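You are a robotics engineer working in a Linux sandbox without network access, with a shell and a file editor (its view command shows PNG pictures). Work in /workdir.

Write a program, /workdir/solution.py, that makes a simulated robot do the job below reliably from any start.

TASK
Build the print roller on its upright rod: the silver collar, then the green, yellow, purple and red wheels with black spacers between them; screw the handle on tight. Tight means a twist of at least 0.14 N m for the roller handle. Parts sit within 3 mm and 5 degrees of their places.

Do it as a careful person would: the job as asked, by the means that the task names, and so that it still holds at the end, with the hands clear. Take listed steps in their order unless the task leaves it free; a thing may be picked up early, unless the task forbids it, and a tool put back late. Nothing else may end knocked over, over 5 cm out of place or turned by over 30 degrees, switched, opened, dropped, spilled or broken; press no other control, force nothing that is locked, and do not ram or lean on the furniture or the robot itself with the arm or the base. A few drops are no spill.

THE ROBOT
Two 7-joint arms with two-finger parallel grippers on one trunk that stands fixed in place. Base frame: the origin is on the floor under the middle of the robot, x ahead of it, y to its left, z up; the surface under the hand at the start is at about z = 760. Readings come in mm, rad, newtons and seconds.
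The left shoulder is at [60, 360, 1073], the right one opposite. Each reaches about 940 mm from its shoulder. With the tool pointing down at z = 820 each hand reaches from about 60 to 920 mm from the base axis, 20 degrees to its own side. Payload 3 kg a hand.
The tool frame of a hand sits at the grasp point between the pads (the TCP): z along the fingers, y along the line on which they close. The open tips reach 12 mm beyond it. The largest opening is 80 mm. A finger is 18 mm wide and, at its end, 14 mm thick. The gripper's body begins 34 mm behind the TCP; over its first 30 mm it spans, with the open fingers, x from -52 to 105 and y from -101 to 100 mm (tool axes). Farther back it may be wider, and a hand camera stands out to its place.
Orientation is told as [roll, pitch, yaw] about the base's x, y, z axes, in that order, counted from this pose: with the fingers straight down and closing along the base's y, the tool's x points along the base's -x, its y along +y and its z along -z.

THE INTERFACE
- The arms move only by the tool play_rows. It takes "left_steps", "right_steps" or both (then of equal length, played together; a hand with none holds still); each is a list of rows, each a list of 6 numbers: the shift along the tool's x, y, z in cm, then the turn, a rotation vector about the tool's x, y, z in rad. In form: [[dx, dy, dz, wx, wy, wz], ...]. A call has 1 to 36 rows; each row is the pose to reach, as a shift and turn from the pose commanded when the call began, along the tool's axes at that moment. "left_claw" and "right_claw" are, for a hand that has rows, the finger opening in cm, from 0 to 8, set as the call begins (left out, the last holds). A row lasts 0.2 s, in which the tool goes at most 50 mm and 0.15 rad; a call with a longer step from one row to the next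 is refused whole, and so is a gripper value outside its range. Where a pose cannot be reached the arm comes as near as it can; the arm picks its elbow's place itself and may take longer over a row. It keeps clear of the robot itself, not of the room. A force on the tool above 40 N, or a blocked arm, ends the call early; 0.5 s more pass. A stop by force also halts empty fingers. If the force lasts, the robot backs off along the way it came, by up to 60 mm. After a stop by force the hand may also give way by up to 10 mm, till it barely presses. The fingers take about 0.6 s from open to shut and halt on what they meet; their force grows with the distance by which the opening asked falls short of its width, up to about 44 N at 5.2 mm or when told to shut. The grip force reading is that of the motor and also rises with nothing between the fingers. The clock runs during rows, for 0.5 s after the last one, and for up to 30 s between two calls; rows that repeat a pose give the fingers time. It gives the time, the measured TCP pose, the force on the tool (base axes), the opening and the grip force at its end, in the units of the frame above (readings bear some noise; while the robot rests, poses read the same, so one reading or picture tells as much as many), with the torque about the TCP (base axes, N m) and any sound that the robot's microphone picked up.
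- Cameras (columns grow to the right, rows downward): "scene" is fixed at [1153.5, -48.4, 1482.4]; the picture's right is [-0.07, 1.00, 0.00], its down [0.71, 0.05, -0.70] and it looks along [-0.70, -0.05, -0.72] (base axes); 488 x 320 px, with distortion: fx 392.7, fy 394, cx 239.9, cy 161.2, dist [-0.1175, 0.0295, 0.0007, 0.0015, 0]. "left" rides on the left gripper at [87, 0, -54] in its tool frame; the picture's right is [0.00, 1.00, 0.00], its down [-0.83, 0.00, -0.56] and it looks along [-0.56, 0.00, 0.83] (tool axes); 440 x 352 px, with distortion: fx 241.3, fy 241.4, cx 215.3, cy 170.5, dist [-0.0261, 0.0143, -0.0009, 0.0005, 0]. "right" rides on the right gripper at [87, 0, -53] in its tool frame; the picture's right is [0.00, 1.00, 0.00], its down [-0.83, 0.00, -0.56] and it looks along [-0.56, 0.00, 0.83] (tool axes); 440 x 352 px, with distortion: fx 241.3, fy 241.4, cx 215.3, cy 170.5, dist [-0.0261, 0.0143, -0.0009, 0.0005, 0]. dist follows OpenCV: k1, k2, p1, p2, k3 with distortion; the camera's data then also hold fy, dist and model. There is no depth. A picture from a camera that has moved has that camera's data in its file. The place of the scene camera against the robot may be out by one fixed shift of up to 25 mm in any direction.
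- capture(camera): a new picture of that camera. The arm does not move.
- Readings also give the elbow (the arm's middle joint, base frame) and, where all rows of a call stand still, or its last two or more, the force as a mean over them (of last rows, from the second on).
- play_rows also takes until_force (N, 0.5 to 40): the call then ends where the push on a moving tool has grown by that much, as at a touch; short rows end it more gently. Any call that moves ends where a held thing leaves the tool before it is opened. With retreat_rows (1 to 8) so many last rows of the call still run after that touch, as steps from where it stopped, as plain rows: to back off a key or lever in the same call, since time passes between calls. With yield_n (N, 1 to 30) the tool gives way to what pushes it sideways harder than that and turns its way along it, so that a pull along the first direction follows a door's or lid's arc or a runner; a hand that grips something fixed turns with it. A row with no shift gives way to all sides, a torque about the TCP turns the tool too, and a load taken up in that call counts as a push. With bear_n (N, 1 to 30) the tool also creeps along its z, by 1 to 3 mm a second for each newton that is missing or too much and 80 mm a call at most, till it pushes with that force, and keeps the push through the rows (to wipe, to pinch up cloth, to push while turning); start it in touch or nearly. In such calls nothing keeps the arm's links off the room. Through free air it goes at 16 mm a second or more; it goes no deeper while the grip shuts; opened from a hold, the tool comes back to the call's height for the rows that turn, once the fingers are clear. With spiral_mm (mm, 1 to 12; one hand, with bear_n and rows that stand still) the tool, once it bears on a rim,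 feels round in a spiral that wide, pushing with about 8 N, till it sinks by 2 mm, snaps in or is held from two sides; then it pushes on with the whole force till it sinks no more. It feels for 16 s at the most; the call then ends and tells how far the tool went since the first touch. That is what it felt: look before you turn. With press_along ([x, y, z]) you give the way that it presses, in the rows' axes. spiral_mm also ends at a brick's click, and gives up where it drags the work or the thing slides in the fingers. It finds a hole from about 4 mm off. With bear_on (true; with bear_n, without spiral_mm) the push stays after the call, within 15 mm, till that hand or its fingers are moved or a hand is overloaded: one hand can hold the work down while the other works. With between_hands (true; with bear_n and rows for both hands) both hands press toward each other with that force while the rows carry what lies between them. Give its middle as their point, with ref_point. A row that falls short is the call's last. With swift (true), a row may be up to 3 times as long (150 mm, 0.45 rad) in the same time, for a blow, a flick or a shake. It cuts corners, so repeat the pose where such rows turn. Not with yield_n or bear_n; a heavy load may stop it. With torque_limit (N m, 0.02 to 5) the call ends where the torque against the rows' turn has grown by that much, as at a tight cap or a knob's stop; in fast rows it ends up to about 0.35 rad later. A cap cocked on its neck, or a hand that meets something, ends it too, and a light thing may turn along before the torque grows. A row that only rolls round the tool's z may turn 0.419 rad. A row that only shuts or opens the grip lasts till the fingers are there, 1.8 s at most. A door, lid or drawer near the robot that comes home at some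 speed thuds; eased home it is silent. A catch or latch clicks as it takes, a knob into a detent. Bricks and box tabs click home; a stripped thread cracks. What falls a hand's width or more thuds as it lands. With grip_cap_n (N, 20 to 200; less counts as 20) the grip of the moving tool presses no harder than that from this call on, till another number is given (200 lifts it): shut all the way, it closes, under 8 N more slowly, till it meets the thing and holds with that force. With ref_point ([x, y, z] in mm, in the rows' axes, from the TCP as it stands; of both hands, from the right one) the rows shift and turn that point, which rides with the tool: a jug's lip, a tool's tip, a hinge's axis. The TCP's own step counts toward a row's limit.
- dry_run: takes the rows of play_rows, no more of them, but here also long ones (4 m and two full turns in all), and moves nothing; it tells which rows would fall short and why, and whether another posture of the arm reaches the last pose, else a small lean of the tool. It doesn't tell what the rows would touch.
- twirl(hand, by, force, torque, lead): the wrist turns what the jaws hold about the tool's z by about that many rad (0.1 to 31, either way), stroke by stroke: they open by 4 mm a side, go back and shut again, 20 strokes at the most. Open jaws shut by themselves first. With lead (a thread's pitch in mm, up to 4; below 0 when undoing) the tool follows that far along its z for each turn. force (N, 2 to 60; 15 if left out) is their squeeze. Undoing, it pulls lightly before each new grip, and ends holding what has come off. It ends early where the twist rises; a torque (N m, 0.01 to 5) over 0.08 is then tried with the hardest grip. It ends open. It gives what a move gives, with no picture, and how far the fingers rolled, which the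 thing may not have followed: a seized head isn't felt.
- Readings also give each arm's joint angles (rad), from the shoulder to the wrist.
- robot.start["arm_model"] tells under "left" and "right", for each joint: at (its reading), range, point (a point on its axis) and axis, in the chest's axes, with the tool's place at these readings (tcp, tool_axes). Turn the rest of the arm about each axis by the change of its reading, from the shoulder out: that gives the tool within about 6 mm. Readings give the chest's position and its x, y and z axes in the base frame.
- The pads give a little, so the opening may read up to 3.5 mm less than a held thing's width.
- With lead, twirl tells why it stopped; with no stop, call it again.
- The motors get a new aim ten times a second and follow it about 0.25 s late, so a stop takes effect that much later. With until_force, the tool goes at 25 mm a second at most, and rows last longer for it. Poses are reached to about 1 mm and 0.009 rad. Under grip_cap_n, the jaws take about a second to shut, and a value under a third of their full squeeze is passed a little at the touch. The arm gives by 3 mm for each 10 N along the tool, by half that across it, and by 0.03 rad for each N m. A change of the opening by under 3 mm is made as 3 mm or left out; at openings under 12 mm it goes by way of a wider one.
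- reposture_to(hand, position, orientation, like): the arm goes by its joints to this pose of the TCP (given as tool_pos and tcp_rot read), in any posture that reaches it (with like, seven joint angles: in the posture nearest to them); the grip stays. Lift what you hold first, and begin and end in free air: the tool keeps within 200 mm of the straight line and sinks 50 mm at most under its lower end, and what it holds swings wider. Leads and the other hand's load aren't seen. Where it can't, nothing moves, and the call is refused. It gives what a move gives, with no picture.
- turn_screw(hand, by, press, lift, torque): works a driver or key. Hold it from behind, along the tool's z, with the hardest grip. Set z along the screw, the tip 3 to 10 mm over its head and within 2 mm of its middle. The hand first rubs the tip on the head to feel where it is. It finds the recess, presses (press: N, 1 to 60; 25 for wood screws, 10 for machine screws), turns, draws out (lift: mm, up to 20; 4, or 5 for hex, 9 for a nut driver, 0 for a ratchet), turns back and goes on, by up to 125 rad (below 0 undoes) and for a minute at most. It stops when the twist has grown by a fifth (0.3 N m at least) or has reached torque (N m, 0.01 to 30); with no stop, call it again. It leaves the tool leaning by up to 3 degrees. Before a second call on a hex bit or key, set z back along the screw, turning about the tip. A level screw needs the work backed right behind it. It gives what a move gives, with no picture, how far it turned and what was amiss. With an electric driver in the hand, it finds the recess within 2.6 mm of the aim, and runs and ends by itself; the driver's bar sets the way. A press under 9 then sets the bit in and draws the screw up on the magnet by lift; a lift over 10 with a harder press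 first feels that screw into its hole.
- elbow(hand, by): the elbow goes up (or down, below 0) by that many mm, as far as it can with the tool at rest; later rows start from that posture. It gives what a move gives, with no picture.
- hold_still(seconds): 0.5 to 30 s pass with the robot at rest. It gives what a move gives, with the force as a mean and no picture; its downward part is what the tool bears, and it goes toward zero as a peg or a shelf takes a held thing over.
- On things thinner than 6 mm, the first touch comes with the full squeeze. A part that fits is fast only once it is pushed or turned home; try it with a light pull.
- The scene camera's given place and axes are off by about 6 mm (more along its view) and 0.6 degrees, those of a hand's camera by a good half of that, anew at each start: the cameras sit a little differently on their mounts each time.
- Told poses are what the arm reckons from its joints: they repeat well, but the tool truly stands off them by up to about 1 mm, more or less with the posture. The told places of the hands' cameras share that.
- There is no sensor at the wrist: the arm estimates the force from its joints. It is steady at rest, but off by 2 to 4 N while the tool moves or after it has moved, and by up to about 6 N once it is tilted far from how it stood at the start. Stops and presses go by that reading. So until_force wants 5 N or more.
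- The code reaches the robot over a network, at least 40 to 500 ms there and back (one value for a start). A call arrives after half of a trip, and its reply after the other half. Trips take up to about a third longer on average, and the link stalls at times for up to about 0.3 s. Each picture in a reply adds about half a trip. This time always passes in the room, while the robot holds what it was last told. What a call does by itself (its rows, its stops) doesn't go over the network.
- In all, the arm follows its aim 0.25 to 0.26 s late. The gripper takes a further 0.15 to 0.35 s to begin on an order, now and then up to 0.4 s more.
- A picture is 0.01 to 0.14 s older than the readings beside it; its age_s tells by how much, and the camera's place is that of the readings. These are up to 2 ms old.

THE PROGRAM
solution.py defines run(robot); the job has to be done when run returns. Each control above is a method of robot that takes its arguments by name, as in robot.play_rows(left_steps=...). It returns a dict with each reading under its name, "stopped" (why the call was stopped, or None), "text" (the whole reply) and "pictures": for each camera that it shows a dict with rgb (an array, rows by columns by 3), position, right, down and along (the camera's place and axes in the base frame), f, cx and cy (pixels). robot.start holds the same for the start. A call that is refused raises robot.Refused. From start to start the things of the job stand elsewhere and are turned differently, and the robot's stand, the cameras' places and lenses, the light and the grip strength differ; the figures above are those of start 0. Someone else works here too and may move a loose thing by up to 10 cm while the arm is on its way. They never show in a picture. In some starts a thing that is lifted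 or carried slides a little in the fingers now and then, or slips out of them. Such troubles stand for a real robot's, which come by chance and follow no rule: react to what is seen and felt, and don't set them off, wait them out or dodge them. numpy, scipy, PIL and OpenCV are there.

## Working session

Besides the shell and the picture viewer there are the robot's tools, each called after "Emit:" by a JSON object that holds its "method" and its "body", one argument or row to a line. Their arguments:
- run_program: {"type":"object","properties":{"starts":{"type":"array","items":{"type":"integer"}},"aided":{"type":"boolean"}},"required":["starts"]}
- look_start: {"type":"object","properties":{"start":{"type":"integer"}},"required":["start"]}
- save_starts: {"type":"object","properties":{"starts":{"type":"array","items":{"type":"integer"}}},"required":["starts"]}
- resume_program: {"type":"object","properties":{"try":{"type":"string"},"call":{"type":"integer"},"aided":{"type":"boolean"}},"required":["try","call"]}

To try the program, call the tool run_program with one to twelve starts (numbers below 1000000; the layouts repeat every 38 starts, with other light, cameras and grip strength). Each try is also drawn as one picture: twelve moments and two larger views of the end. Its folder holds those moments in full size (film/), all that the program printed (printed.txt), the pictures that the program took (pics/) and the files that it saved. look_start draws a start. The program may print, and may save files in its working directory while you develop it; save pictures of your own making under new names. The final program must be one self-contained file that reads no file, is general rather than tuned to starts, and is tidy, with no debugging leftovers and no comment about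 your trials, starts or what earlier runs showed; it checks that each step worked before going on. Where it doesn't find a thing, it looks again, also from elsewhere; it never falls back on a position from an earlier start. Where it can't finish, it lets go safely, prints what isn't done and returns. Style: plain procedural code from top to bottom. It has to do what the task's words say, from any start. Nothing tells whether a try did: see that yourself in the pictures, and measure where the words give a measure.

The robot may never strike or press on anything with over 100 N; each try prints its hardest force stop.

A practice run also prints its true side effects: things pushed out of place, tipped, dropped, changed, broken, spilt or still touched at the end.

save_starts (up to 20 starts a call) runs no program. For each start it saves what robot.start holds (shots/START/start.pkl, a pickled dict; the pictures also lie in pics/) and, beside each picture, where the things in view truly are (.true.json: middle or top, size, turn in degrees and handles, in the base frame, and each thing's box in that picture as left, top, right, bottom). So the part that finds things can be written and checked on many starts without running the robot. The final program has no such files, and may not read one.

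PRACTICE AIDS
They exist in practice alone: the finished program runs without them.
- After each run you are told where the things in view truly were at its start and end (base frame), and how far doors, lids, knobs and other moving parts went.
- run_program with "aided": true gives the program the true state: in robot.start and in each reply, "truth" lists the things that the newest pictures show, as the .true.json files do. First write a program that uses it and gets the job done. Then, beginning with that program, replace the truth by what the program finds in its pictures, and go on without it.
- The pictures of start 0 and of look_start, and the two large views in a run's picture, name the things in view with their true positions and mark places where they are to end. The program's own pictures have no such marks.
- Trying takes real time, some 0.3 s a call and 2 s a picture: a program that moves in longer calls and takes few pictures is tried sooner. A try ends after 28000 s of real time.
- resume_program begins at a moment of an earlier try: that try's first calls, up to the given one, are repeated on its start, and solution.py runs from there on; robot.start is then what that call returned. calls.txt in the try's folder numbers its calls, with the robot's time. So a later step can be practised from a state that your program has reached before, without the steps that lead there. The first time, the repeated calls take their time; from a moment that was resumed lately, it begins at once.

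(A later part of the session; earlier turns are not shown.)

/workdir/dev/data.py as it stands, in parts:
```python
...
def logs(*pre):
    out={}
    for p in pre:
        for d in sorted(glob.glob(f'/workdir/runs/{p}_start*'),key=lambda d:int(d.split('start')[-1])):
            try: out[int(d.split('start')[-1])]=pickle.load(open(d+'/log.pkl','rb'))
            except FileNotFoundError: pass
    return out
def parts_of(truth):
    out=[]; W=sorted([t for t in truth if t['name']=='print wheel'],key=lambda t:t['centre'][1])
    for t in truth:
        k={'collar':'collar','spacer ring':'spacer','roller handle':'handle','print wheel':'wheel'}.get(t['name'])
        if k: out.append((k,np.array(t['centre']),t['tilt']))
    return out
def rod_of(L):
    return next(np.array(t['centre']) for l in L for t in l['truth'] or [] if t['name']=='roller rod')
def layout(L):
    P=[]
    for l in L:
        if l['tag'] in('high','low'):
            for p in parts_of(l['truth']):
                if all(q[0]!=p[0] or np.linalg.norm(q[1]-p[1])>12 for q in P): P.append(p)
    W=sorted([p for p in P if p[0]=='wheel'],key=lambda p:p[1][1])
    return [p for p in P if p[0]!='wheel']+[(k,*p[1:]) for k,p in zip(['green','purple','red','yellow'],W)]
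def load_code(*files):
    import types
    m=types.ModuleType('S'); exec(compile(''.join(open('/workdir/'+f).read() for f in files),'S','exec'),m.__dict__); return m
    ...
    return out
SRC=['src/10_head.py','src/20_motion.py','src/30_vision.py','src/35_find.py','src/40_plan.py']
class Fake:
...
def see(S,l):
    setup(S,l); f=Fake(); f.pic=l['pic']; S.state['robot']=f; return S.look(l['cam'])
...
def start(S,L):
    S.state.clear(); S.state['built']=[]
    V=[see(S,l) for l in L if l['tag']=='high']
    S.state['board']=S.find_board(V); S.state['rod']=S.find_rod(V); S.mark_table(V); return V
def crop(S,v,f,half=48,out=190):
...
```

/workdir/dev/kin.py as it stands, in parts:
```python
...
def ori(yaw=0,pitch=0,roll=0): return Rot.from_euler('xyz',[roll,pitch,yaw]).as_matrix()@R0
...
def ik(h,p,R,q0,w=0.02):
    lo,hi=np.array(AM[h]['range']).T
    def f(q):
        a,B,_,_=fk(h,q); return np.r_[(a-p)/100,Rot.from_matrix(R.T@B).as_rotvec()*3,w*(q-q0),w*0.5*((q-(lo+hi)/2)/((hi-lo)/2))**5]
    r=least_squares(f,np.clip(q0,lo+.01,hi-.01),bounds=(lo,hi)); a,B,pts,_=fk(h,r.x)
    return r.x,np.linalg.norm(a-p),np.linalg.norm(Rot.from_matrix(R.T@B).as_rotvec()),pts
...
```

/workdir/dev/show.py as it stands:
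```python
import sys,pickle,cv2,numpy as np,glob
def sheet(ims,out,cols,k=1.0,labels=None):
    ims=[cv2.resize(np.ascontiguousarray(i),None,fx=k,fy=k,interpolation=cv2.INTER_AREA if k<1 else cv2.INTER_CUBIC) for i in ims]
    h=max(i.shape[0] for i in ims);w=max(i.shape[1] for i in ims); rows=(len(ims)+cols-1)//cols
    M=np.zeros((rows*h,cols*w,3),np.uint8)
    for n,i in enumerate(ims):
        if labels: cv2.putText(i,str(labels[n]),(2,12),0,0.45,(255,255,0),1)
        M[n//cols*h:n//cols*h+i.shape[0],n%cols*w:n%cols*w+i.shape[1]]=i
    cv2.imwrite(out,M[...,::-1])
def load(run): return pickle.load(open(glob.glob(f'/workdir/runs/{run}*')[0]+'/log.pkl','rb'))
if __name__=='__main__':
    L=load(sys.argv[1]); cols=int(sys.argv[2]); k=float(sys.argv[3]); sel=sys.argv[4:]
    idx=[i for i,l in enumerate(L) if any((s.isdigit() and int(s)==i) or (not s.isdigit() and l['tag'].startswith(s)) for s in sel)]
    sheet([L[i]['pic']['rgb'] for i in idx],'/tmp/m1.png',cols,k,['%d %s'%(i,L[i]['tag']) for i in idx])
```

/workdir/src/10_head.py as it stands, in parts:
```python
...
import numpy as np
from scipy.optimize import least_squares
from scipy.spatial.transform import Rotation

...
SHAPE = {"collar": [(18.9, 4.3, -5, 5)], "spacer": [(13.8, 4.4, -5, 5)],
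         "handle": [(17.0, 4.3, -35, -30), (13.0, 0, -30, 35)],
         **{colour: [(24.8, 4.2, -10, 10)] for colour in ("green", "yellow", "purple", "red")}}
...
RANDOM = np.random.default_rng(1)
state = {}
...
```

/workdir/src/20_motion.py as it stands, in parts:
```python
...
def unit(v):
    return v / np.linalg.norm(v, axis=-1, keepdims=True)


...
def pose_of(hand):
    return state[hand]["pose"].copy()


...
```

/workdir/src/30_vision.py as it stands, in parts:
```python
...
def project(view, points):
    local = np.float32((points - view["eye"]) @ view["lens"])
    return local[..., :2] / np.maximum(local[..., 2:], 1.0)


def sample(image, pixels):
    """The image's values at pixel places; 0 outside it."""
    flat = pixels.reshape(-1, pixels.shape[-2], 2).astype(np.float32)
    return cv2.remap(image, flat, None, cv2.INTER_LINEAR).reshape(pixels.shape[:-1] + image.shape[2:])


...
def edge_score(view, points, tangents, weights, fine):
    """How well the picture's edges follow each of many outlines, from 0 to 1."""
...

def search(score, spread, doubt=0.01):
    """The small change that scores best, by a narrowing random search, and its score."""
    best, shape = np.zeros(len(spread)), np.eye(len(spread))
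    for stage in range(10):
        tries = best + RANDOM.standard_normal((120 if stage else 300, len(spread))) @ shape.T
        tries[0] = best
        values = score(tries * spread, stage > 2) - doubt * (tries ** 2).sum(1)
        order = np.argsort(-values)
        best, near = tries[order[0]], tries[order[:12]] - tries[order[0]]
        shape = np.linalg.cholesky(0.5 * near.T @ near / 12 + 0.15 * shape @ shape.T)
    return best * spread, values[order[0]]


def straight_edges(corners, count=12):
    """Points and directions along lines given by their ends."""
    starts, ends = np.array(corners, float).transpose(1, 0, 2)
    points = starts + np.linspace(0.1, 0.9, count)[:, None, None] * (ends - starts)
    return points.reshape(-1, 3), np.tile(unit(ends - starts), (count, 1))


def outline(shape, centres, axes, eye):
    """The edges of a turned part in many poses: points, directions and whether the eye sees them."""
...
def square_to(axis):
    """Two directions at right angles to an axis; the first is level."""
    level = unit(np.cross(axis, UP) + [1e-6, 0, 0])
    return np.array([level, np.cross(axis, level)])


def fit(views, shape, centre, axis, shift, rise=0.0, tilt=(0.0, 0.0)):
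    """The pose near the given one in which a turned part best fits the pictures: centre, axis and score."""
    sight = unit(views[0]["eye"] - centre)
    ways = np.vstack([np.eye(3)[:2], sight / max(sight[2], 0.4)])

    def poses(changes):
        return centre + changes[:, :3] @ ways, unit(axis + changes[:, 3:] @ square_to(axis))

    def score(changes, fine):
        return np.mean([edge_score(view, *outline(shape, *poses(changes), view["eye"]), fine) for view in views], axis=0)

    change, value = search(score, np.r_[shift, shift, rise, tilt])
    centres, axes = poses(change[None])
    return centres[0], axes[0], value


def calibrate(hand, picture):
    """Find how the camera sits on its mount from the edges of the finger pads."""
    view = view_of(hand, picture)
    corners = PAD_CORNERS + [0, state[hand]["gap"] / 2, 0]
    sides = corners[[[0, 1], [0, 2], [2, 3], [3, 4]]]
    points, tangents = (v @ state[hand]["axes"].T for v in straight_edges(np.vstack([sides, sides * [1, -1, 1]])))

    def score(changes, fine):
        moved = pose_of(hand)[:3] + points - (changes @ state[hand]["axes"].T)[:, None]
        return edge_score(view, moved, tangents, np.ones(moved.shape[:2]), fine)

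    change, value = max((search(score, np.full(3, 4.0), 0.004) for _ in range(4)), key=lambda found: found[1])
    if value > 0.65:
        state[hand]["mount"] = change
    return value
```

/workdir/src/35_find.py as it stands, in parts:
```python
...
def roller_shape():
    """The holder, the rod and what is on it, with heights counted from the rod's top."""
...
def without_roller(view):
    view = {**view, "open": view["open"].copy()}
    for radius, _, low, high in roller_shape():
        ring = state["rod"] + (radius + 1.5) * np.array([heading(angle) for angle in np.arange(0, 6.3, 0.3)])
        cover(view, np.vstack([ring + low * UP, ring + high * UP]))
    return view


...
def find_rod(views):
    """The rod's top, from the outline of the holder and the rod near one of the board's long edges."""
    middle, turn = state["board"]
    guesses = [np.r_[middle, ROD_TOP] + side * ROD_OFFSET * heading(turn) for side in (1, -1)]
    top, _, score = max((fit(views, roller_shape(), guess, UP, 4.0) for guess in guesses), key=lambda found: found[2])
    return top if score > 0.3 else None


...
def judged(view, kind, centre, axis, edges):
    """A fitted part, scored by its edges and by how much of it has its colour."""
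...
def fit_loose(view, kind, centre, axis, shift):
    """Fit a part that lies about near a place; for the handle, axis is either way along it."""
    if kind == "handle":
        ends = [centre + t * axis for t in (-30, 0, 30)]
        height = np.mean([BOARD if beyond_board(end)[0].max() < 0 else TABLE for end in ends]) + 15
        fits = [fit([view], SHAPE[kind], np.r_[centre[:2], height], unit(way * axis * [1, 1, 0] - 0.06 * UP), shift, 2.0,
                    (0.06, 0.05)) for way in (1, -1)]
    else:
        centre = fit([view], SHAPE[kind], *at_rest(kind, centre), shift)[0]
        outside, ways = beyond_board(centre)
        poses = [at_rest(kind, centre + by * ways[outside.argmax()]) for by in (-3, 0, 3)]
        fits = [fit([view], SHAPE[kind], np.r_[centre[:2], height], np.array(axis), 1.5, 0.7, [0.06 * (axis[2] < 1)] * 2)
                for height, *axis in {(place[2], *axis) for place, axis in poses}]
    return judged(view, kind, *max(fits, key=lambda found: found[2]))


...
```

```bash
cd /workdir; cat > /tmp/k1.py <<'E'
import sys; sys.path.insert(0,'/workdir/dev')
from kin import *
np.set_printoptions(precision=2,suppress=True,linewidth=200)
print(AM['right']['range'])
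h='left'
for P,pitch in (([595,0,821],82),([595,-100,821],82),([795,0,821],82),([795,-100,821],82),([480,150,816],74),([680,200,816],74),([680,-50,816],74)):
    b=np.arctan2(P[1]-360,P[0]-60); print(P,'bearing',np.degrees(b).round())
    for ang in (45,60,75,90,110):
        q=np.array(AM[h]['at']); yaw=b-np.radians(ang)-np.pi
        for k in np.linspace(0,1,8)[1:]:
            q,e,ea,pts=ik(h,np.array(P)+(1-k)*np.array([0,200,200]),ori((b-2.9)+(yaw-b+2.9)*k if abs(yaw-b+2.9)<3 else 0,np.radians(30+(pitch-30)*k)),q)
        print('  in',ang,q,round(e,1),round(ea,3),'elbow',pts[3].round())
E
python3 /tmp/k1.py; grep -A1 "#36\|#39\|#34" runs/012_start5/printed.txt | cut -c1-200; grep "  q" runs/012_start5/printed.txt
```

```text
[[-2.86234, 2.86234], [-1.72788, 1.72788], [-2.86234, 2.86234], [0.10472, 3.03687], [-2.86234, 2.86234], [-0.57596, 3.12414], [-3.64774, 2.07694]]
[595, 0, 821] bearing -34.0
  in 45 [ 0.39  0.73 -0.03  2.01  2.05  1.25  0.37] 0.0 0.0 elbow [ 313.  258. 1252.]
  in 60 [0.26 0.81 0.06 1.86 1.7  1.3  0.47] 0.0 0.0 elbow [ 335.  282. 1231.]
  in 75 [0.2  0.91 0.11 1.67 1.39 1.42 0.58] 0.0 0.0 elbow [ 353.  293. 1202.]
  in 90 [0.18 1.04 0.13 1.42 1.14 1.59 0.68] 0.0 0.0 elbow [ 368.  294. 1161.]
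  in 110 [0.2  1.32 0.17 0.89 0.89 1.93 0.81] 0.0 0.0 elbow [ 377.  280. 1072.]
[595, -100, 821] bearing -41.0
  in 45 [ 0.9   0.91 -0.44  1.81  2.25  1.39  0.58] 0.0 0.0 elbow [ 271.  151. 1209.]
  in 60 [ 0.64  0.94 -0.22  1.63  1.85  1.42  0.61] 0.0 0.0 elbow [ 314.  194. 1193.]
  in 75 [0.41 1.05 0.03 1.39 1.44 1.46 0.7 ] 0.0 0.0 elbow [ 349.  233. 1158.]
  in 90 [0.33 1.25 0.15 1.05 1.14 1.64 0.84] 0.0 0.0 elbow [ 364.  243. 1097.]
  in 110 [0.18 1.7  1.07 0.47 0.1  1.88 1.15] 22.7 0.056 elbow [350. 234. 992.]
[795, 0, 821] bearing -26.0
  in 45 [ 0.71  1.24 -0.62  1.29  2.41  1.32  0.87] 0.0 0.0 elbow [ 334.  186. 1112.]
  in 60 [ 0.57  1.37 -0.62  1.02  2.22  1.49  0.96] 0.0 0.0 elbow [ 357.  225. 1071.]
  in 75 [ 0.45  1.73 -1.11  0.46  2.6   1.67  1.2 ] 10.2 0.023 elbow [368. 294. 987.]
  in 90 [ 0.44  1.73 -1.2   0.46  2.59  1.86  1.18] 44.5 0.106 elbow [371. 299. 994.]
  in 110 [-0.05  1.71  1.2   0.47  0.01  1.69  1.21] 90.2 0.225 elbow [ 373.  299. 1000.]
[795, -100, 821] bearing -32.0
  in 45 [ 0.69  1.4  -0.55  0.9   2.35  1.16  0.99] 0.0 0.0 elbow [ 337.  188. 1056.]
  in 60 [ 0.61  1.73 -1.09  0.47  2.69  1.38  1.24] 10.9 0.019 elbow [353. 245. 986.]
  in 75 [ 0.58  1.73 -1.16  0.47  2.67  1.59  1.23] 42.6 0.09 elbow [358. 254. 992.]
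  in 90 [ 0.57  1.73 -1.24  0.46  2.66  1.78  1.2 ] 75.5 0.175 elbow [361. 260. 997.]
  in 110 [0.07 1.7  1.22 0.47 0.01 1.6  1.23] 120.2 0.296 elbow [ 364.  262. 1003.]
[480, 150, 816] bearing -27.0
  in 45 [-0.06  0.46  0.18  2.52  1.95  1.15  0.13] 0.0 0.0 elbow [ 273.  357. 1321.]
  in 60 [-0.    0.5   0.1   2.41  1.63  1.22  0.23] 0.0 0.0 elbow [ 284.  353. 1311.]
  in 75 [0.03 0.56 0.04 2.28 1.35 1.32 0.31] 0.0 0.0 elbow [ 298.  349. 1296.]
  in 90 [0.06 0.64 0.02 2.13 1.11 1.44 0.36] 0.0 0.0 elbow [ 313.  342. 1278.]
  in 110 [0.11 0.74 0.02 1.9  0.83 1.61 0.38] 0.0 0.0 elbow [ 333.  329. 1250.]
[680, 200, 816] bearing -14.0
  in 45 [ 0.36  0.72 -0.32  2.04  2.11  1.23  0.48] 0.0 0.0 elbow [ 319.  291. 1260.]
  in 60 [ 0.09  0.76 -0.1   1.9   1.72  1.25  0.52] 0.0 0.0 elbow [ 337.  344. 1246.]
  in 75 [-0.    0.85 -0.04  1.72  1.42  1.37  0.59] 0.0 0.0 elbow [ 351.  364. 1220.]
  in 90 [-0.05  0.96  0.01  1.49  1.16  1.53  0.65] 0.0 0.0 elbow [ 366.  375. 1185.]
  in 110 [-0.06  1.19  0.05  1.06  0.9   1.83  0.72] 0.0 0.0 elbow [ 384.  376. 1113.]
[680, -50, 816] bearing -33.0
  in 45 [ 0.86  0.98 -0.53  1.66  2.22  1.26  0.73] 0.0 0.0 elbow [ 289.  158. 1189.]
  in 60 [ 0.65  1.02 -0.37  1.48  1.88  1.36  0.75] 0.0 0.0 elbow [ 324.  196. 1172.]
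  in 75 [ 0.48  1.13 -0.22  1.22  1.55  1.47  0.81] 0.0 0.0 elbow [ 353.  229. 1135.]
  in 90 [ 0.34  1.38 -0.06  0.75  1.25  1.66  0.96] 0.1 0.0 elbow [ 369.  256. 1053.]
  in 110 [0.09 1.65 1.01 0.47 0.06 1.78 1.13] 37.9 0.095 elbow [ 364.  262. 1005.]
  #34 t338 play_ l [773.1, 66.9, 821.3] [-0.021, 1.426, 1.869] F [0.1, 0.3, 1.5] Tz -0.13 gap 50.0  
    q [0.099, 1.018, 0.141, 1.454, 1.817, 1.063, 0.613] [368.9, 318.0, 1169.0]
  #36 t340 play_ l [785.4, 29.9, 822.5] [0.016, 1.433, 1.922] F [-0.8, -0.1, 3.0] Tz 0.05 gap 50.0  
  #37 t342 play_ l [785.4, 27.6, 822.2] [0.016, 1.433, 1.923] F [-0.6, 1.4, 2.7] Tz -0.01 gap 50.0  
--
  #39 t345 play_ l [794.1, 1.5, 822.2] [-0.068, 1.431, 1.829] F [-1.8, 0.2, 0.9] Tz 0.05 gap 50.0  
    q [0.188, 1.131, 0.173, 1.248, 1.831, 0.96, 0.674] [371.9, 286.0, 1133.9]
    q [0.171, 0.396, 0.077, 1.852, 1.686, 0.935, 0.925] [254.0, 320.0, 1333.2]
    q [0.265, 0.688, 0.096, 1.431, 1.616, 0.829, 1.087] [312.9, 282.8, 1264.9]
    q [0.099, 1.018, 0.141, 1.454, 1.817, 1.063, 0.613] [368.9, 318.0, 1169.0]
    q [0.188, 1.131, 0.173, 1.248, 1.831, 0.96, 0.674] [371.9, 286.0, 1133.9]
    q [0.099, 0.719, 0.527, 1.3, -0.667, 0.756, -2.538] [316.0, -293.0, 1264.0]
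```

```bash
cd /workdir; python3 - <<'E'
s=open('src/30_vision.py').read()
old=s[s.index('def fit(views'):s.index('def calibrate')]
new='''def fit(views, shape, centre, axis, shift, rise=0.0, tilt=(0.0, 0.0), colour=None):
    """The pose near the given one in which a turned part best fits the pictures: centre, axis and score."""
    sight = unit(views[0]["eye"] - centre)
    ways = np.vstack([np.eye(3)[:2], sight / max(sight[2], 0.4)])

    def poses(changes):
        return centre + changes[:, :3] @ ways, unit(axis + changes[:, 3:] @ square_to(axis))

    def score(changes, fine):
        centres, axes = poses(changes)
        total = 0.0
        for view in views:
            points, tangents, seen = outline(shape, centres, axes, view["eye"])
            total += edge_score(view, points, tangents, seen, fine)
            if colour:
                inside = project(view, 0.92 * points + 0.08 * centres[:, None])
                total -= 0.5 * (sample(view["open"], inside) * (1 - sample(view["masks"][colour], inside))).mean(1)
        return total / len(views)

    change, value = search(score, np.r_[shift, shift, rise, tilt])
    centres, axes = poses(change[None])
    return centres[0], axes[0], value


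'''
open('src/30_vision.py','w').write(s.replace(old,new))
s=open('src/35_find.py').read()
s=s.replace('''                    (0.06, 0.05)) for way in (1, -1)]''','''                    (0.08, 0.04), kind) for way in (1, -1)]''')
open('src/35_find.py','w').write(s)
s=open('src/10_head.py').read()
s=s.replace('[(17.0, 4.3, -35, -30), (13.0, 0, -30, 35)]','[(16.3, 4.3, -35, -31), (13.0, 0, -31, 34)]').replace('from scipy.optimize import least_squares\n','')
open('src/10_head.py','w').write(s)
E
cat > /tmp/n1.py <<'E'
import sys,time; sys.path.insert(0,'/workdir/dev')
from data import *
import cv2
S=load_code(*SRC); L=logs('011')[5]; start(S,L); print(S.state['rod'],rod_of(L),S.state['left']['mount'],S.state['right']['mount'])
ims=[];lab=[]
for l in L:
    if l['tag'].startswith('nadir'):
        ims.append(see(S,l)['rgb'][90:330,110:330]*255); lab.append(l['tag']+' '+l['cam'])
sheet([i.astype(np.uint8) for i in ims],'/tmp/m1.png',4,1.6,lab)
E
python3 /tmp/n1.py
```

```text
[798.51929237  -7.2892842  972.        ] [795.   0. 870.] [ 2.26493331 -3.53517887  2.79905087] [-1.20121945  1.25238626  3.58920509]
```

View /tmp/m1.png

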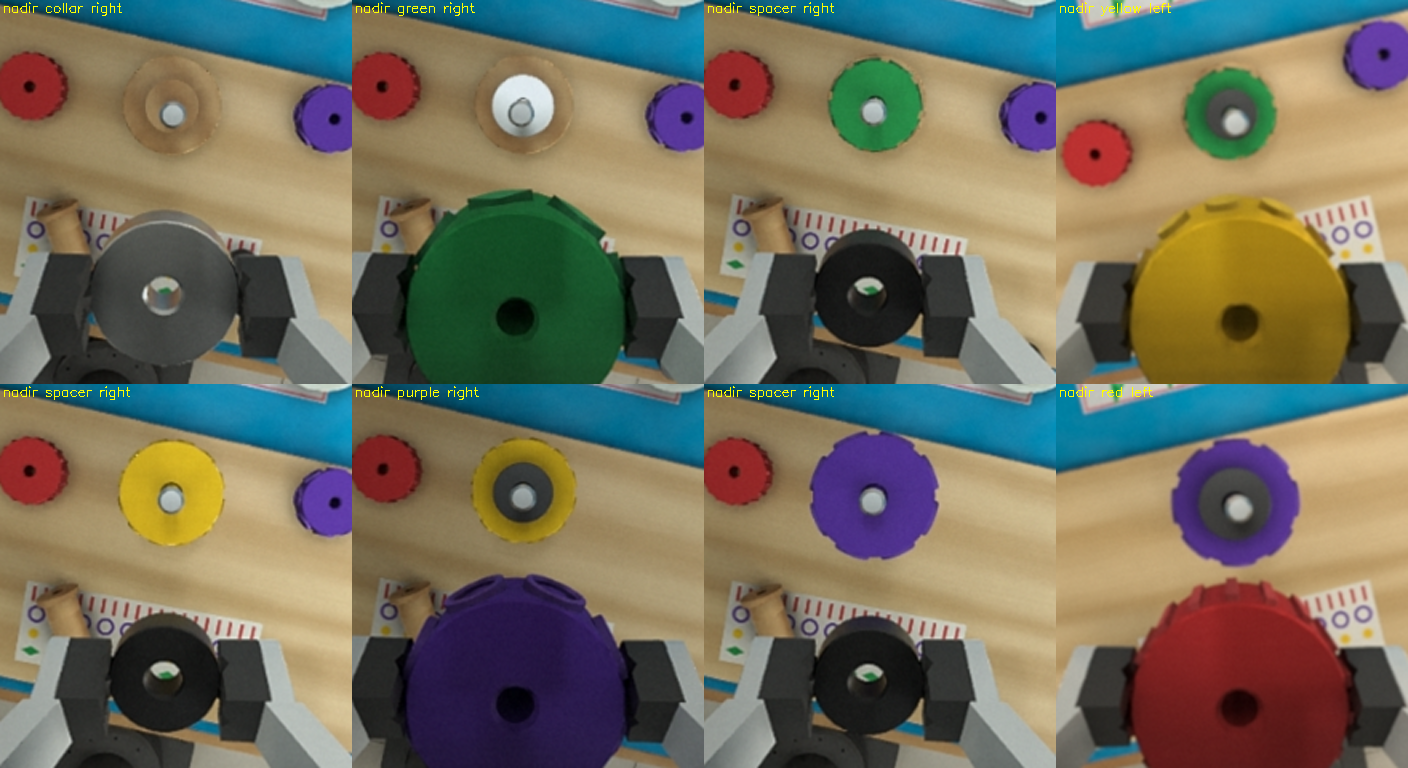

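```bash
cd /workdir; cat > /tmp/n2.py <<'E'
import sys,time; sys.path.insert(0,'/workdir/dev')
from data import *
import cv2
S=load_code(*SRC); L=logs('011')[5]; V=start(S,L); rod=rod_of(L); print(S.state['board'])
for k in range(3): print(S.find_rod(V))
print(S.fit(V,S.roller_shape(),np.r_[rod[:2],972],S.UP,1.0))
top=np.r_[rod[:2],972]
ims=[];lab=[]
for l in L:
    if l['tag'].startswith('nadir'):
        v=see(S,l); kind=l['tag'].split()[1]; tcp=S.pose_of(l['cam'])[:3]
        R=[S.fit([v],sh,top+[2,-2,0],S.UP,3.0) for sh in([(4,0,-1.1,-1)],[(3.2,0,-0.1,0)],[(4,0,-20,-1),(3.2,0,-1,0)])]
        t=min(parts_of(l['truth']),key=lambda p:np.linalg.norm(p[1]-tcp))
        f=S.fit([v],S.SHAPE[kind],tcp-[0,0,4],S.UP,3.0,3.0,(0.08,0.08)); g=S.fit([v],S.SHAPE[kind],tcp-[0,0,4],S.UP,3.0,3.0)
        print(kind,[((r[0]-top)[:2].round(1).tolist(),round(r[2],2)) for r in R],(f[0]-t[1]).round(1),np.degrees(f[1][:2]).round(1),round(f[2],2),(g[0]-t[1]).round(1),round(g[2],2),t[2])
        ims.append(crop(S,v,dict(centre=f[0],axis=f[1],kind=kind),35,300)); lab.append(kind)
        ims.append(crop(S,v,dict(centre=R[2][0],axis=S.UP,shape=[(4,0,-20,-1),(3.2,0,-1,0)]),10,300)); lab.append('')
sheet(ims,'/tmp/m1.png',4,1,lab)
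E
python3 /tmp/n2.py
```

```text
(array([726.97508822,  -3.49533044]), np.float64(0.002498059154256228))
[7.94474747e+02 1.67078159e-01 9.72000000e+02]
[798.56670069  -7.23963427 972.        ]
[798.50913772  -7.28868519 972.        ]
(array([7.94741422e+02, 1.80476098e-01, 9.72000000e+02]), array([0., 0., 1.]), np.float64(0.4504557921159124))
collar [([1.1, -1.2], np.float64(0.75)), ([0.8, -1.1], np.float64(0.83)), ([0.8, -1.0], np.float64(0.79))] [4.1 1.7 7.9] [ 7.3 -2.9] 0.43 [1.2 0.  2.2] 0.43 1
green [([0.8, -1.0], np.float64(0.72)), ([1.6, -0.7], np.float64(0.66)), ([1.7, -0.7], np.float64(0.61))] [ 0.5  0.4 -0. ] [ 1.3 -0.4] 0.74 [0.9 0.7 0.2] 0.72 0
spacer [([1.0, -0.9], np.float64(0.9)), ([1.2, -0.9], np.float64(0.88)), ([0.0, -1.0], np.float64(0.81))] [0.8 0.  1.6] [1.4 2.5] 0.63 [1.2 0.3 2.6] 0.6 1
yellow [([0.2, -0.2], np.float64(0.84)), ([0.2, -0.1], np.float64(0.83)), ([0.0, -0.2], np.float64(0.83))] [0.3 0.1 0.3] [ 2.8 -0.7] 0.67 [-0.4  0.3 -0.4] 0.65 0
spacer [([1.2, -1.0], np.float64(0.81)), ([1.1, -1.0], np.float64(0.83)), ([1.3, -1.0], np.float64(0.83))] [1.4 0.1 1.8] [0.1 2.7] 0.66 [1.4 0.4 1.7] 0.62 1
purple [([1.0, -0.8], np.float64(0.85)), ([1.0, -0.8], np.float64(0.86)), ([0.5, -1.2], np.float64(0.83))] [ 0.9  0.3 -0.5] [-0.5 -0. ] 0.61 [3.1 0.6 2.2] 0.56 0
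spacer [([1.0, -1.0], np.float64(0.87)), ([1.0, -1.1], np.float64(0.85)), ([0.9, -1.1], np.float64(0.87))] [0.7 0.2 1.1] [1.1 0.7] 0.61 [0.9 0.6 1.4] 0.58 1
red [([0.1, -0.3], np.float64(0.86)), ([0.1, -0.4], np.float64(0.83)), ([0.0, -0.4], np.float64(0.84))] [0.4 0.  1.5] [0.4 0.5] 0.7 [0.5 0.2 1.7] 0.7 1
```

View /tmp/m1.png

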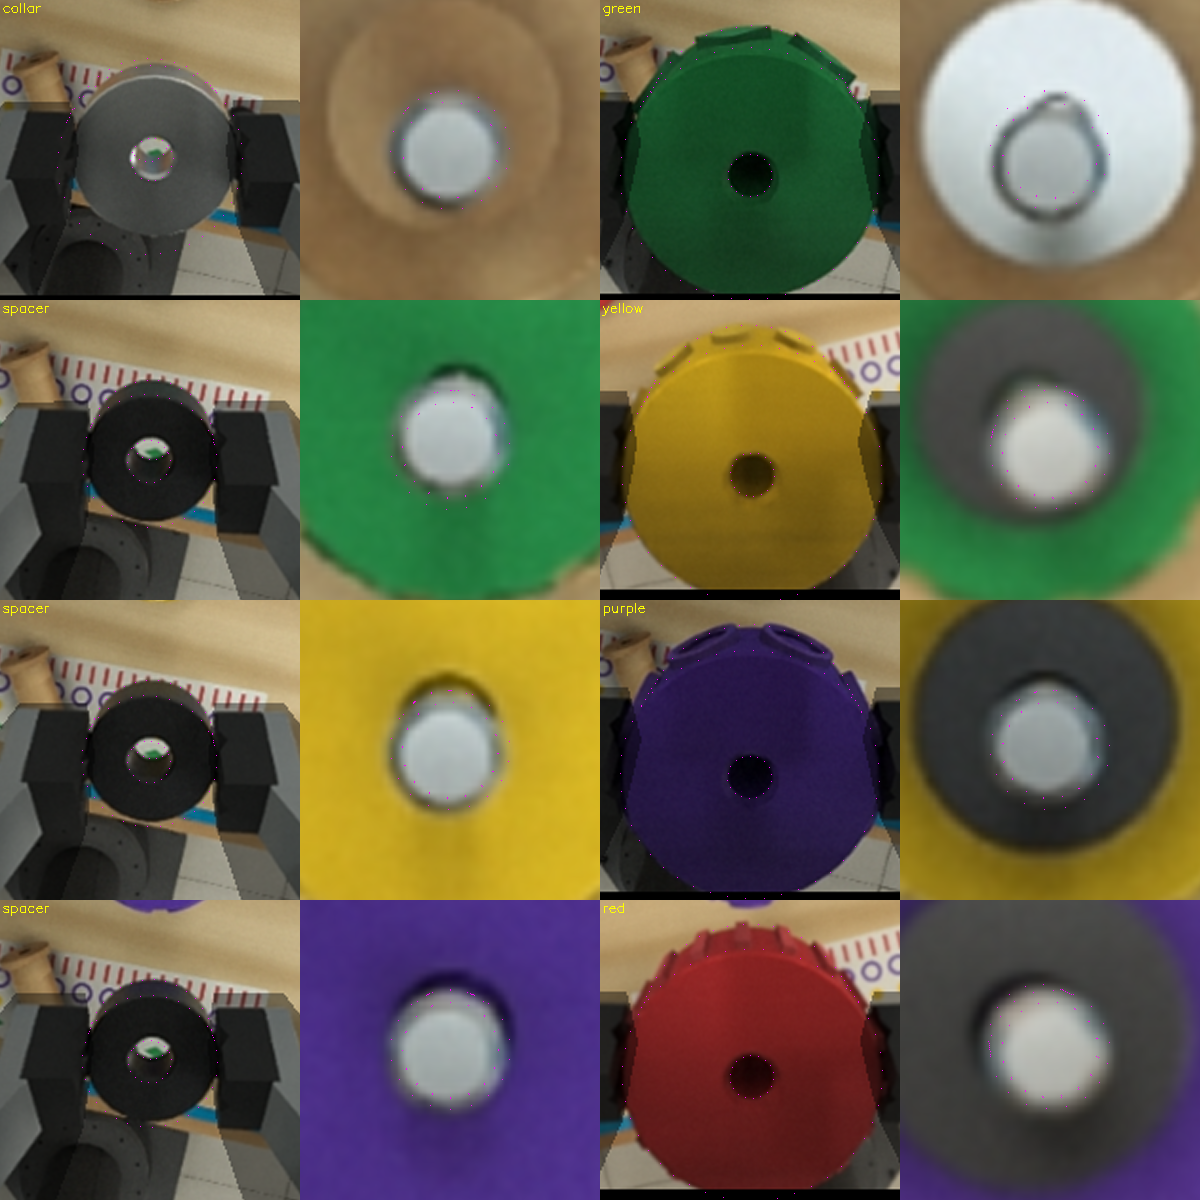

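```bash
cd /workdir; python3 - <<'E'
s=open('src/30_vision.py').read()
old=s[s.index('def search'):s.index('def straight_edges')]
new='''def search(score, spread, rounds=1, doubt=0.01):
    """The small change that scores best, by rounds of a narrowing random search, and its score."""
    results = []
    for _ in range(rounds):
        best, shape = np.zeros(len(spread)), np.eye(len(spread))
        for stage in range(10):
            tries = best + RANDOM.standard_normal((120 if stage else 300, len(spread))) @ shape.T
            tries[0] = best
            values = score(tries * spread, stage > 2) - doubt * (tries ** 2).sum(1)
            order = np.argsort(-values)
            best, near = tries[order[0]], tries[order[:12]] - tries[order[0]]
            shape = np.linalg.cholesky(0.5 * near.T @ near / 12 + 0.15 * shape @ shape.T)
        results.append((best * spread, values[order[0]]))
    return max(results, key=lambda found: found[1])


'''
s=s.replace(old,new)
s=s.replace("tilt=(0.0, 0.0), colour=None):","tilt=(0.0, 0.0), colour=None, rounds=1):").replace("np.r_[shift, shift, rise, tilt])","np.r_[shift, shift, rise, tilt], rounds)")
s=s.replace("max((search(score, np.full(3, 4.0), 0.004) for _ in range(4)), key=lambda found: found[1])","search(score, np.full(3, 4.0), 4, 0.004)")
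open('src/30_vision.py','w').write(s)
E
cat > /tmp/n3.py <<'E'
import sys,time; sys.path.insert(0,'/workdir/dev')
from data import *
import cv2
S=load_code(*SRC); L=logs('011')[5]; V=start(S,L); rod=rod_of(L)
for k in range(6): f=S.fit(V,S.roller_shape(),np.r_[S.state['board'][0]+[70,0],972],S.UP,4.0); print(f[0].round(1),f[2].round(3))
for l in L:
    if l['tag'].startswith('nadir'):
        v=see(S,l); kind=l['tag'].split()[1]; tcp=S.pose_of(l['cam'])[:3]
        t=min(parts_of(l['truth']),key=lambda p:np.linalg.norm(p[1]-tcp)); r,b,lo,hi=S.SHAPE[kind][0]
        bias=np.array([1,-1,0]) if l['cam']=='right' else np.array([0.2,-0.3,0])
        R=[(S.fit([v],[(r+dr,b+db,lo,hi)],t[1]+bias,S.UP,0.7,0.2,(0.02,0.02))[2],r+dr,b+db) for dr in np.arange(-1.2,0.7,0.3) for db in(-0.3,0,0.3)]
        s,r,b=max(R); print(kind,np.round(max(R),2),end=' ')
        for k in range(2):
            f=S.fit([v],[(r,b,lo,hi)],tcp-[0,0,4],S.UP,3.0,3.0,(0.08,0.08),rounds=4); print((f[0]-t[1]-bias).round(1),np.degrees(f[1][:2]).round(1),round(f[2],2),end=' ')
        print()
E
time python3 /tmp/n3.py
```

```text
[7.945e+02 2.000e-01 9.720e+02] 0.441
[7.945e+02 2.000e-01 9.720e+02] 0.441
[798.5  -7.2 972. ] 0.485
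[7.945e+02 2.000e-01 9.720e+02] 0.441
[798.5  -7.3 972. ] 0.485
[7.945e+02 2.000e-01 9.720e+02] 0.441
collar [ 0.62 18.6   4.6 ] [0.2 1.  0. ] [-2.   0.1] 0.58 [0.7 1.2 1.1] [-0.6 -3.6] 0.54 
green [ 0.71 24.2   4.5 ] [0.4 1.6 1.1] [ 0.7 -0.8] 0.73 [0.3 1.6 1.2] [ 1.3 -1. ] 0.73 
spacer [ 0.75 13.5   4.7 ] [0.4 1.1 2.3] [ 0.2 -0.3] 0.7 [0.7 1.2 3.3] [ 0.5 -1.6] 0.7 
yellow [ 0.66 24.5   4.2 ] [0.4 0.4 1.1] [ 4.1 -1.5] 0.67 [0.4 0.4 0.6] [ 3.7 -1.2] 0.67 
spacer [ 0.77 13.5   4.7 ] [0.5 1.1 1.5] [-0.1  1. ] 0.72 [0.4 1.1 0.9] [-0.9  2.8] 0.72 
purple [ 0.58 24.8   4.2 ] [-0.1  1.4 -0.5] [-0.2 -1. ] 0.62 [ 0.   1.3 -0.3] [ 0.1 -0.6] 0.61 
spacer [ 0.73 13.5   4.7 ] [0.6 1.  2.4] [-0.3  1.5] 0.69 [0.6 1.  2.4] [-0.3  1.6] 0.69 
red [ 0.7 25.4  4.5] [-0.4  0.1  0.3] [-0.2  1.4] 0.7 [-0.6  0.9 -0.1] [-0.1 -1.6] 0.7 
real	0m7.797s
user	0m7.857s
sys	0m0.184s
```

```bash
cd /workdir; cat > /tmp/n4.py <<'E'
import sys,time; sys.path.insert(0,'/workdir/dev')
from data import *
import cv2
S=load_code(*SRC); L=logs('011')[5]; V=start(S,L); rod=rod_of(L); ims=[]
V+=[see(S,l) for l in L if l['tag']=='low'][::2]
for c in([794.5,0.2,972],[798.5,-7.2,972]):
    for v in V:
        sh=[(r,b,lo+140,hi+140) for r,b,lo,hi in S.roller_shape()]
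        im=crop(S,v,dict(centre=np.array(c)-[0,0,140],axis=S.UP,shape=sh),90,360); ims.append(im)
sheet(ims,'/tmp/m1.png',4,1)
E
time python3 /tmp/n4.py
```

```text
real	0m1.186s
user	0m1.266s
sys	0m0.149s
```

View /tmp/m1.png

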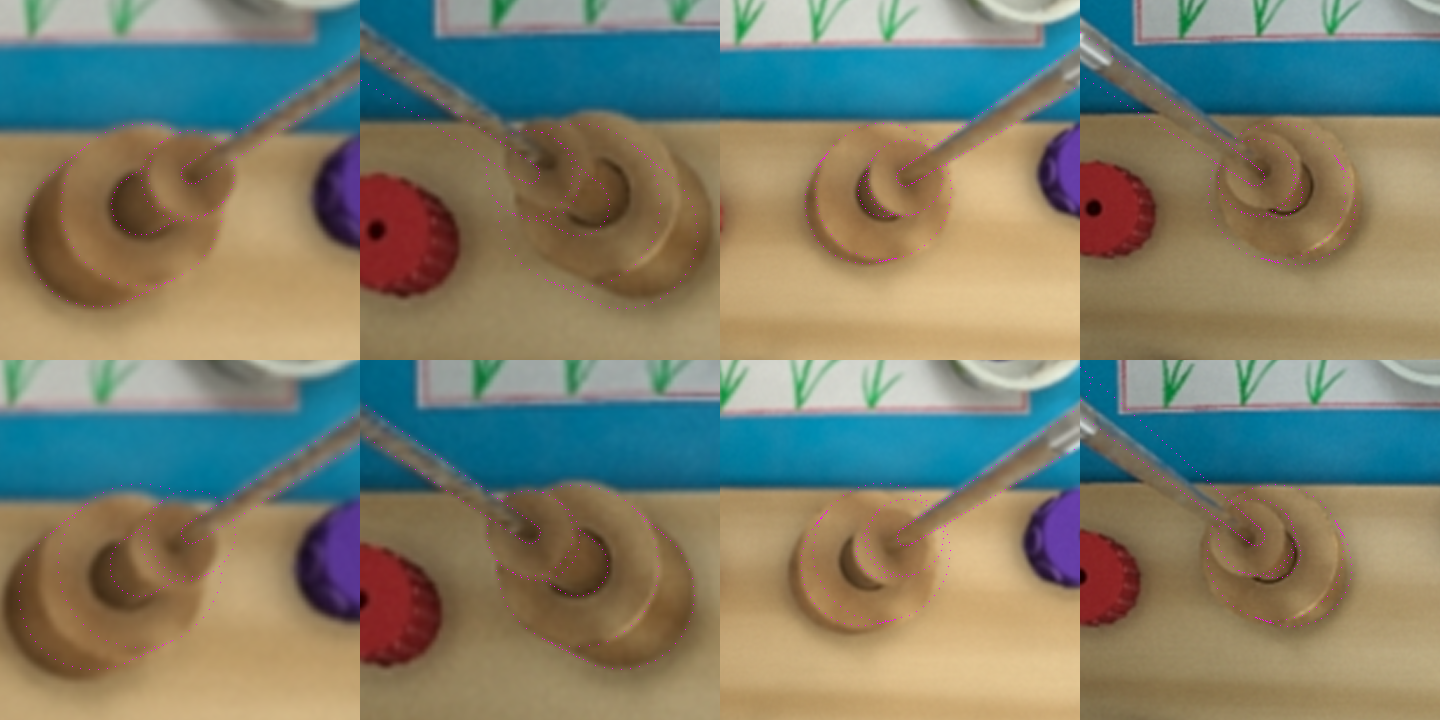

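```bash
cd /workdir; cat > /tmp/n5.py <<'E'
import sys,time; sys.path.insert(0,'/workdir/dev')
from data import *
import cv2
S=load_code(*SRC); D=logs('011','016','017')
for s,L in D.items():
    V=start(S,L); P=layout(L); E={}
    for l in L:
        if l['tag'] not in('high','low') and not l['tag'].startswith('pre'): continue
        v=see(S,l); v=S.without_roller(v)
        for k,c,t in P:
            if k in('green','red','purple','yellow') and t<3 and any(np.linalg.norm(q[1]-c)<1.5 for q in parts_of(l['truth'])) and S.judged(v,k,c,S.UP,1)['seen']>0.95:
                f=S.fit([v],S.SHAPE[k],c,S.UP,4.0); E.setdefault((l['cam'],l['tag'][:3]),[]).append((f[0]-c)[:2])
    print(s,' '.join('%s%s %s'%(k[0][0],k[1][0],np.median(e,0).round(1)) for k,e in sorted(E.items())))
E
time python3 /tmp/n5.py
```

```text
5 lh [-1.6 -0. ] ll [-0.6 -0.6] lp [ 0.  -0.1] rh [ 3.7 -6. ] rl [ 1.9 -4. ] rp [ 1.  -0.6]
1 lh [0.1 0.3] ll [-0.9 -1. ] lp [ 0.7 -0.1] rh [ 1.3 -1.1] rl [ 0.5 -1.5]
2 lh [-2.7  2.2] ll [-2.1  1.7] lp [-0.5 -0.1] rh [-0.5  0.7] rl [-0.1 -0.4]
3 lh [1.8 2.3] ll [1.3 1.7] lp [ 0.3 -0.3] rh [-1.6 -0.3] rl [-1.1  0.2] rp [-0.9  0.3]
9 lh [ 2.1 -1. ] ll [ 1.  -0.7] lp [ 1.2 -0.5] rh [0.4 0.3] rl [ 0.1 -0.5] rp [1.  0.2]
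0 lh [0.2 0.7] ll [-0.4  1.1] lp [0.3 0. ] rh [ 1.6 -1.5] rl [ 1.2 -0.5] rp [0.9 0.3]
4 lh [ 0.5 -0.1] ll [-0.  -0.1] rh [ 0.1 -0.3] rl [-0.8 -1.7] rp [-0.3  0.6]
6 lh [0.1 0.7] ll [0.1 0.2] lp [-0.3 -0.2] rh [-0.9 -0.7] rl [-0.9  0.4] rp [-1.4 -0.1]
7 lh [ 0.6 -1. ] ll [ 0.2 -1. ] lp [ 0.4 -0.7] rh [-1.1  1.6] rl [-1.6  0.5] rp [-0.8 -0.4]
10 lh [ 3.2 -0.7] ll [ 1.5 -0.6] lp [ 0.5 -0.5] rh [-0.3  0.4] rl [-0.4  0.4] rp [-0.5 -0. ]
12 lh [-0.6 -0.2] ll [-1.2 -0.1] lp [-0.3 -0.6] rh [0.4 0.7] rl [-0.3 -0.1]
14 lh [-0.8 -0.7] ll [-1.3 -0.9] lp [-0.8 -1. ] rh [ 0.6 -0.1] rl [ 0.4 -0.3] rp [-0.3 -0.5]
16 lh [1.5 1.5] ll [1.3 0.3] lp [ 0.5 -1.5] rh [-0.2 -0.2] rl [-0.7 -0.1] rp [0.5 0.6]
18 lh [3.3 1.6] ll [2.5 2. ] rh [-1.   0.6] rl [-1.   0.1] rp [-0.   0.5]
19 lh [ 0.2 -0.2] ll [-0.4 -0.7] lp [0.7 0.3] rh [-1.7 -0.7] rl [-2.1 -0.4] rp [-0.4  0.4]
22 lh [-0.3 -2.7] ll [-0.6 -1.5] rh [-0.2 -0.3] rl [-0.5  1.3] rp [-1.3 -0.6]
24 lh [ 0.5 -0.7] ll [-0.4 -0.9] lp [-0.4 -0.2] rh [-1.1 -3.2] rl [-0.9 -2. ] rp [-0.8  0.2]
real	0m24.288s
user	0m24.377s
sys	0m0.769s
```

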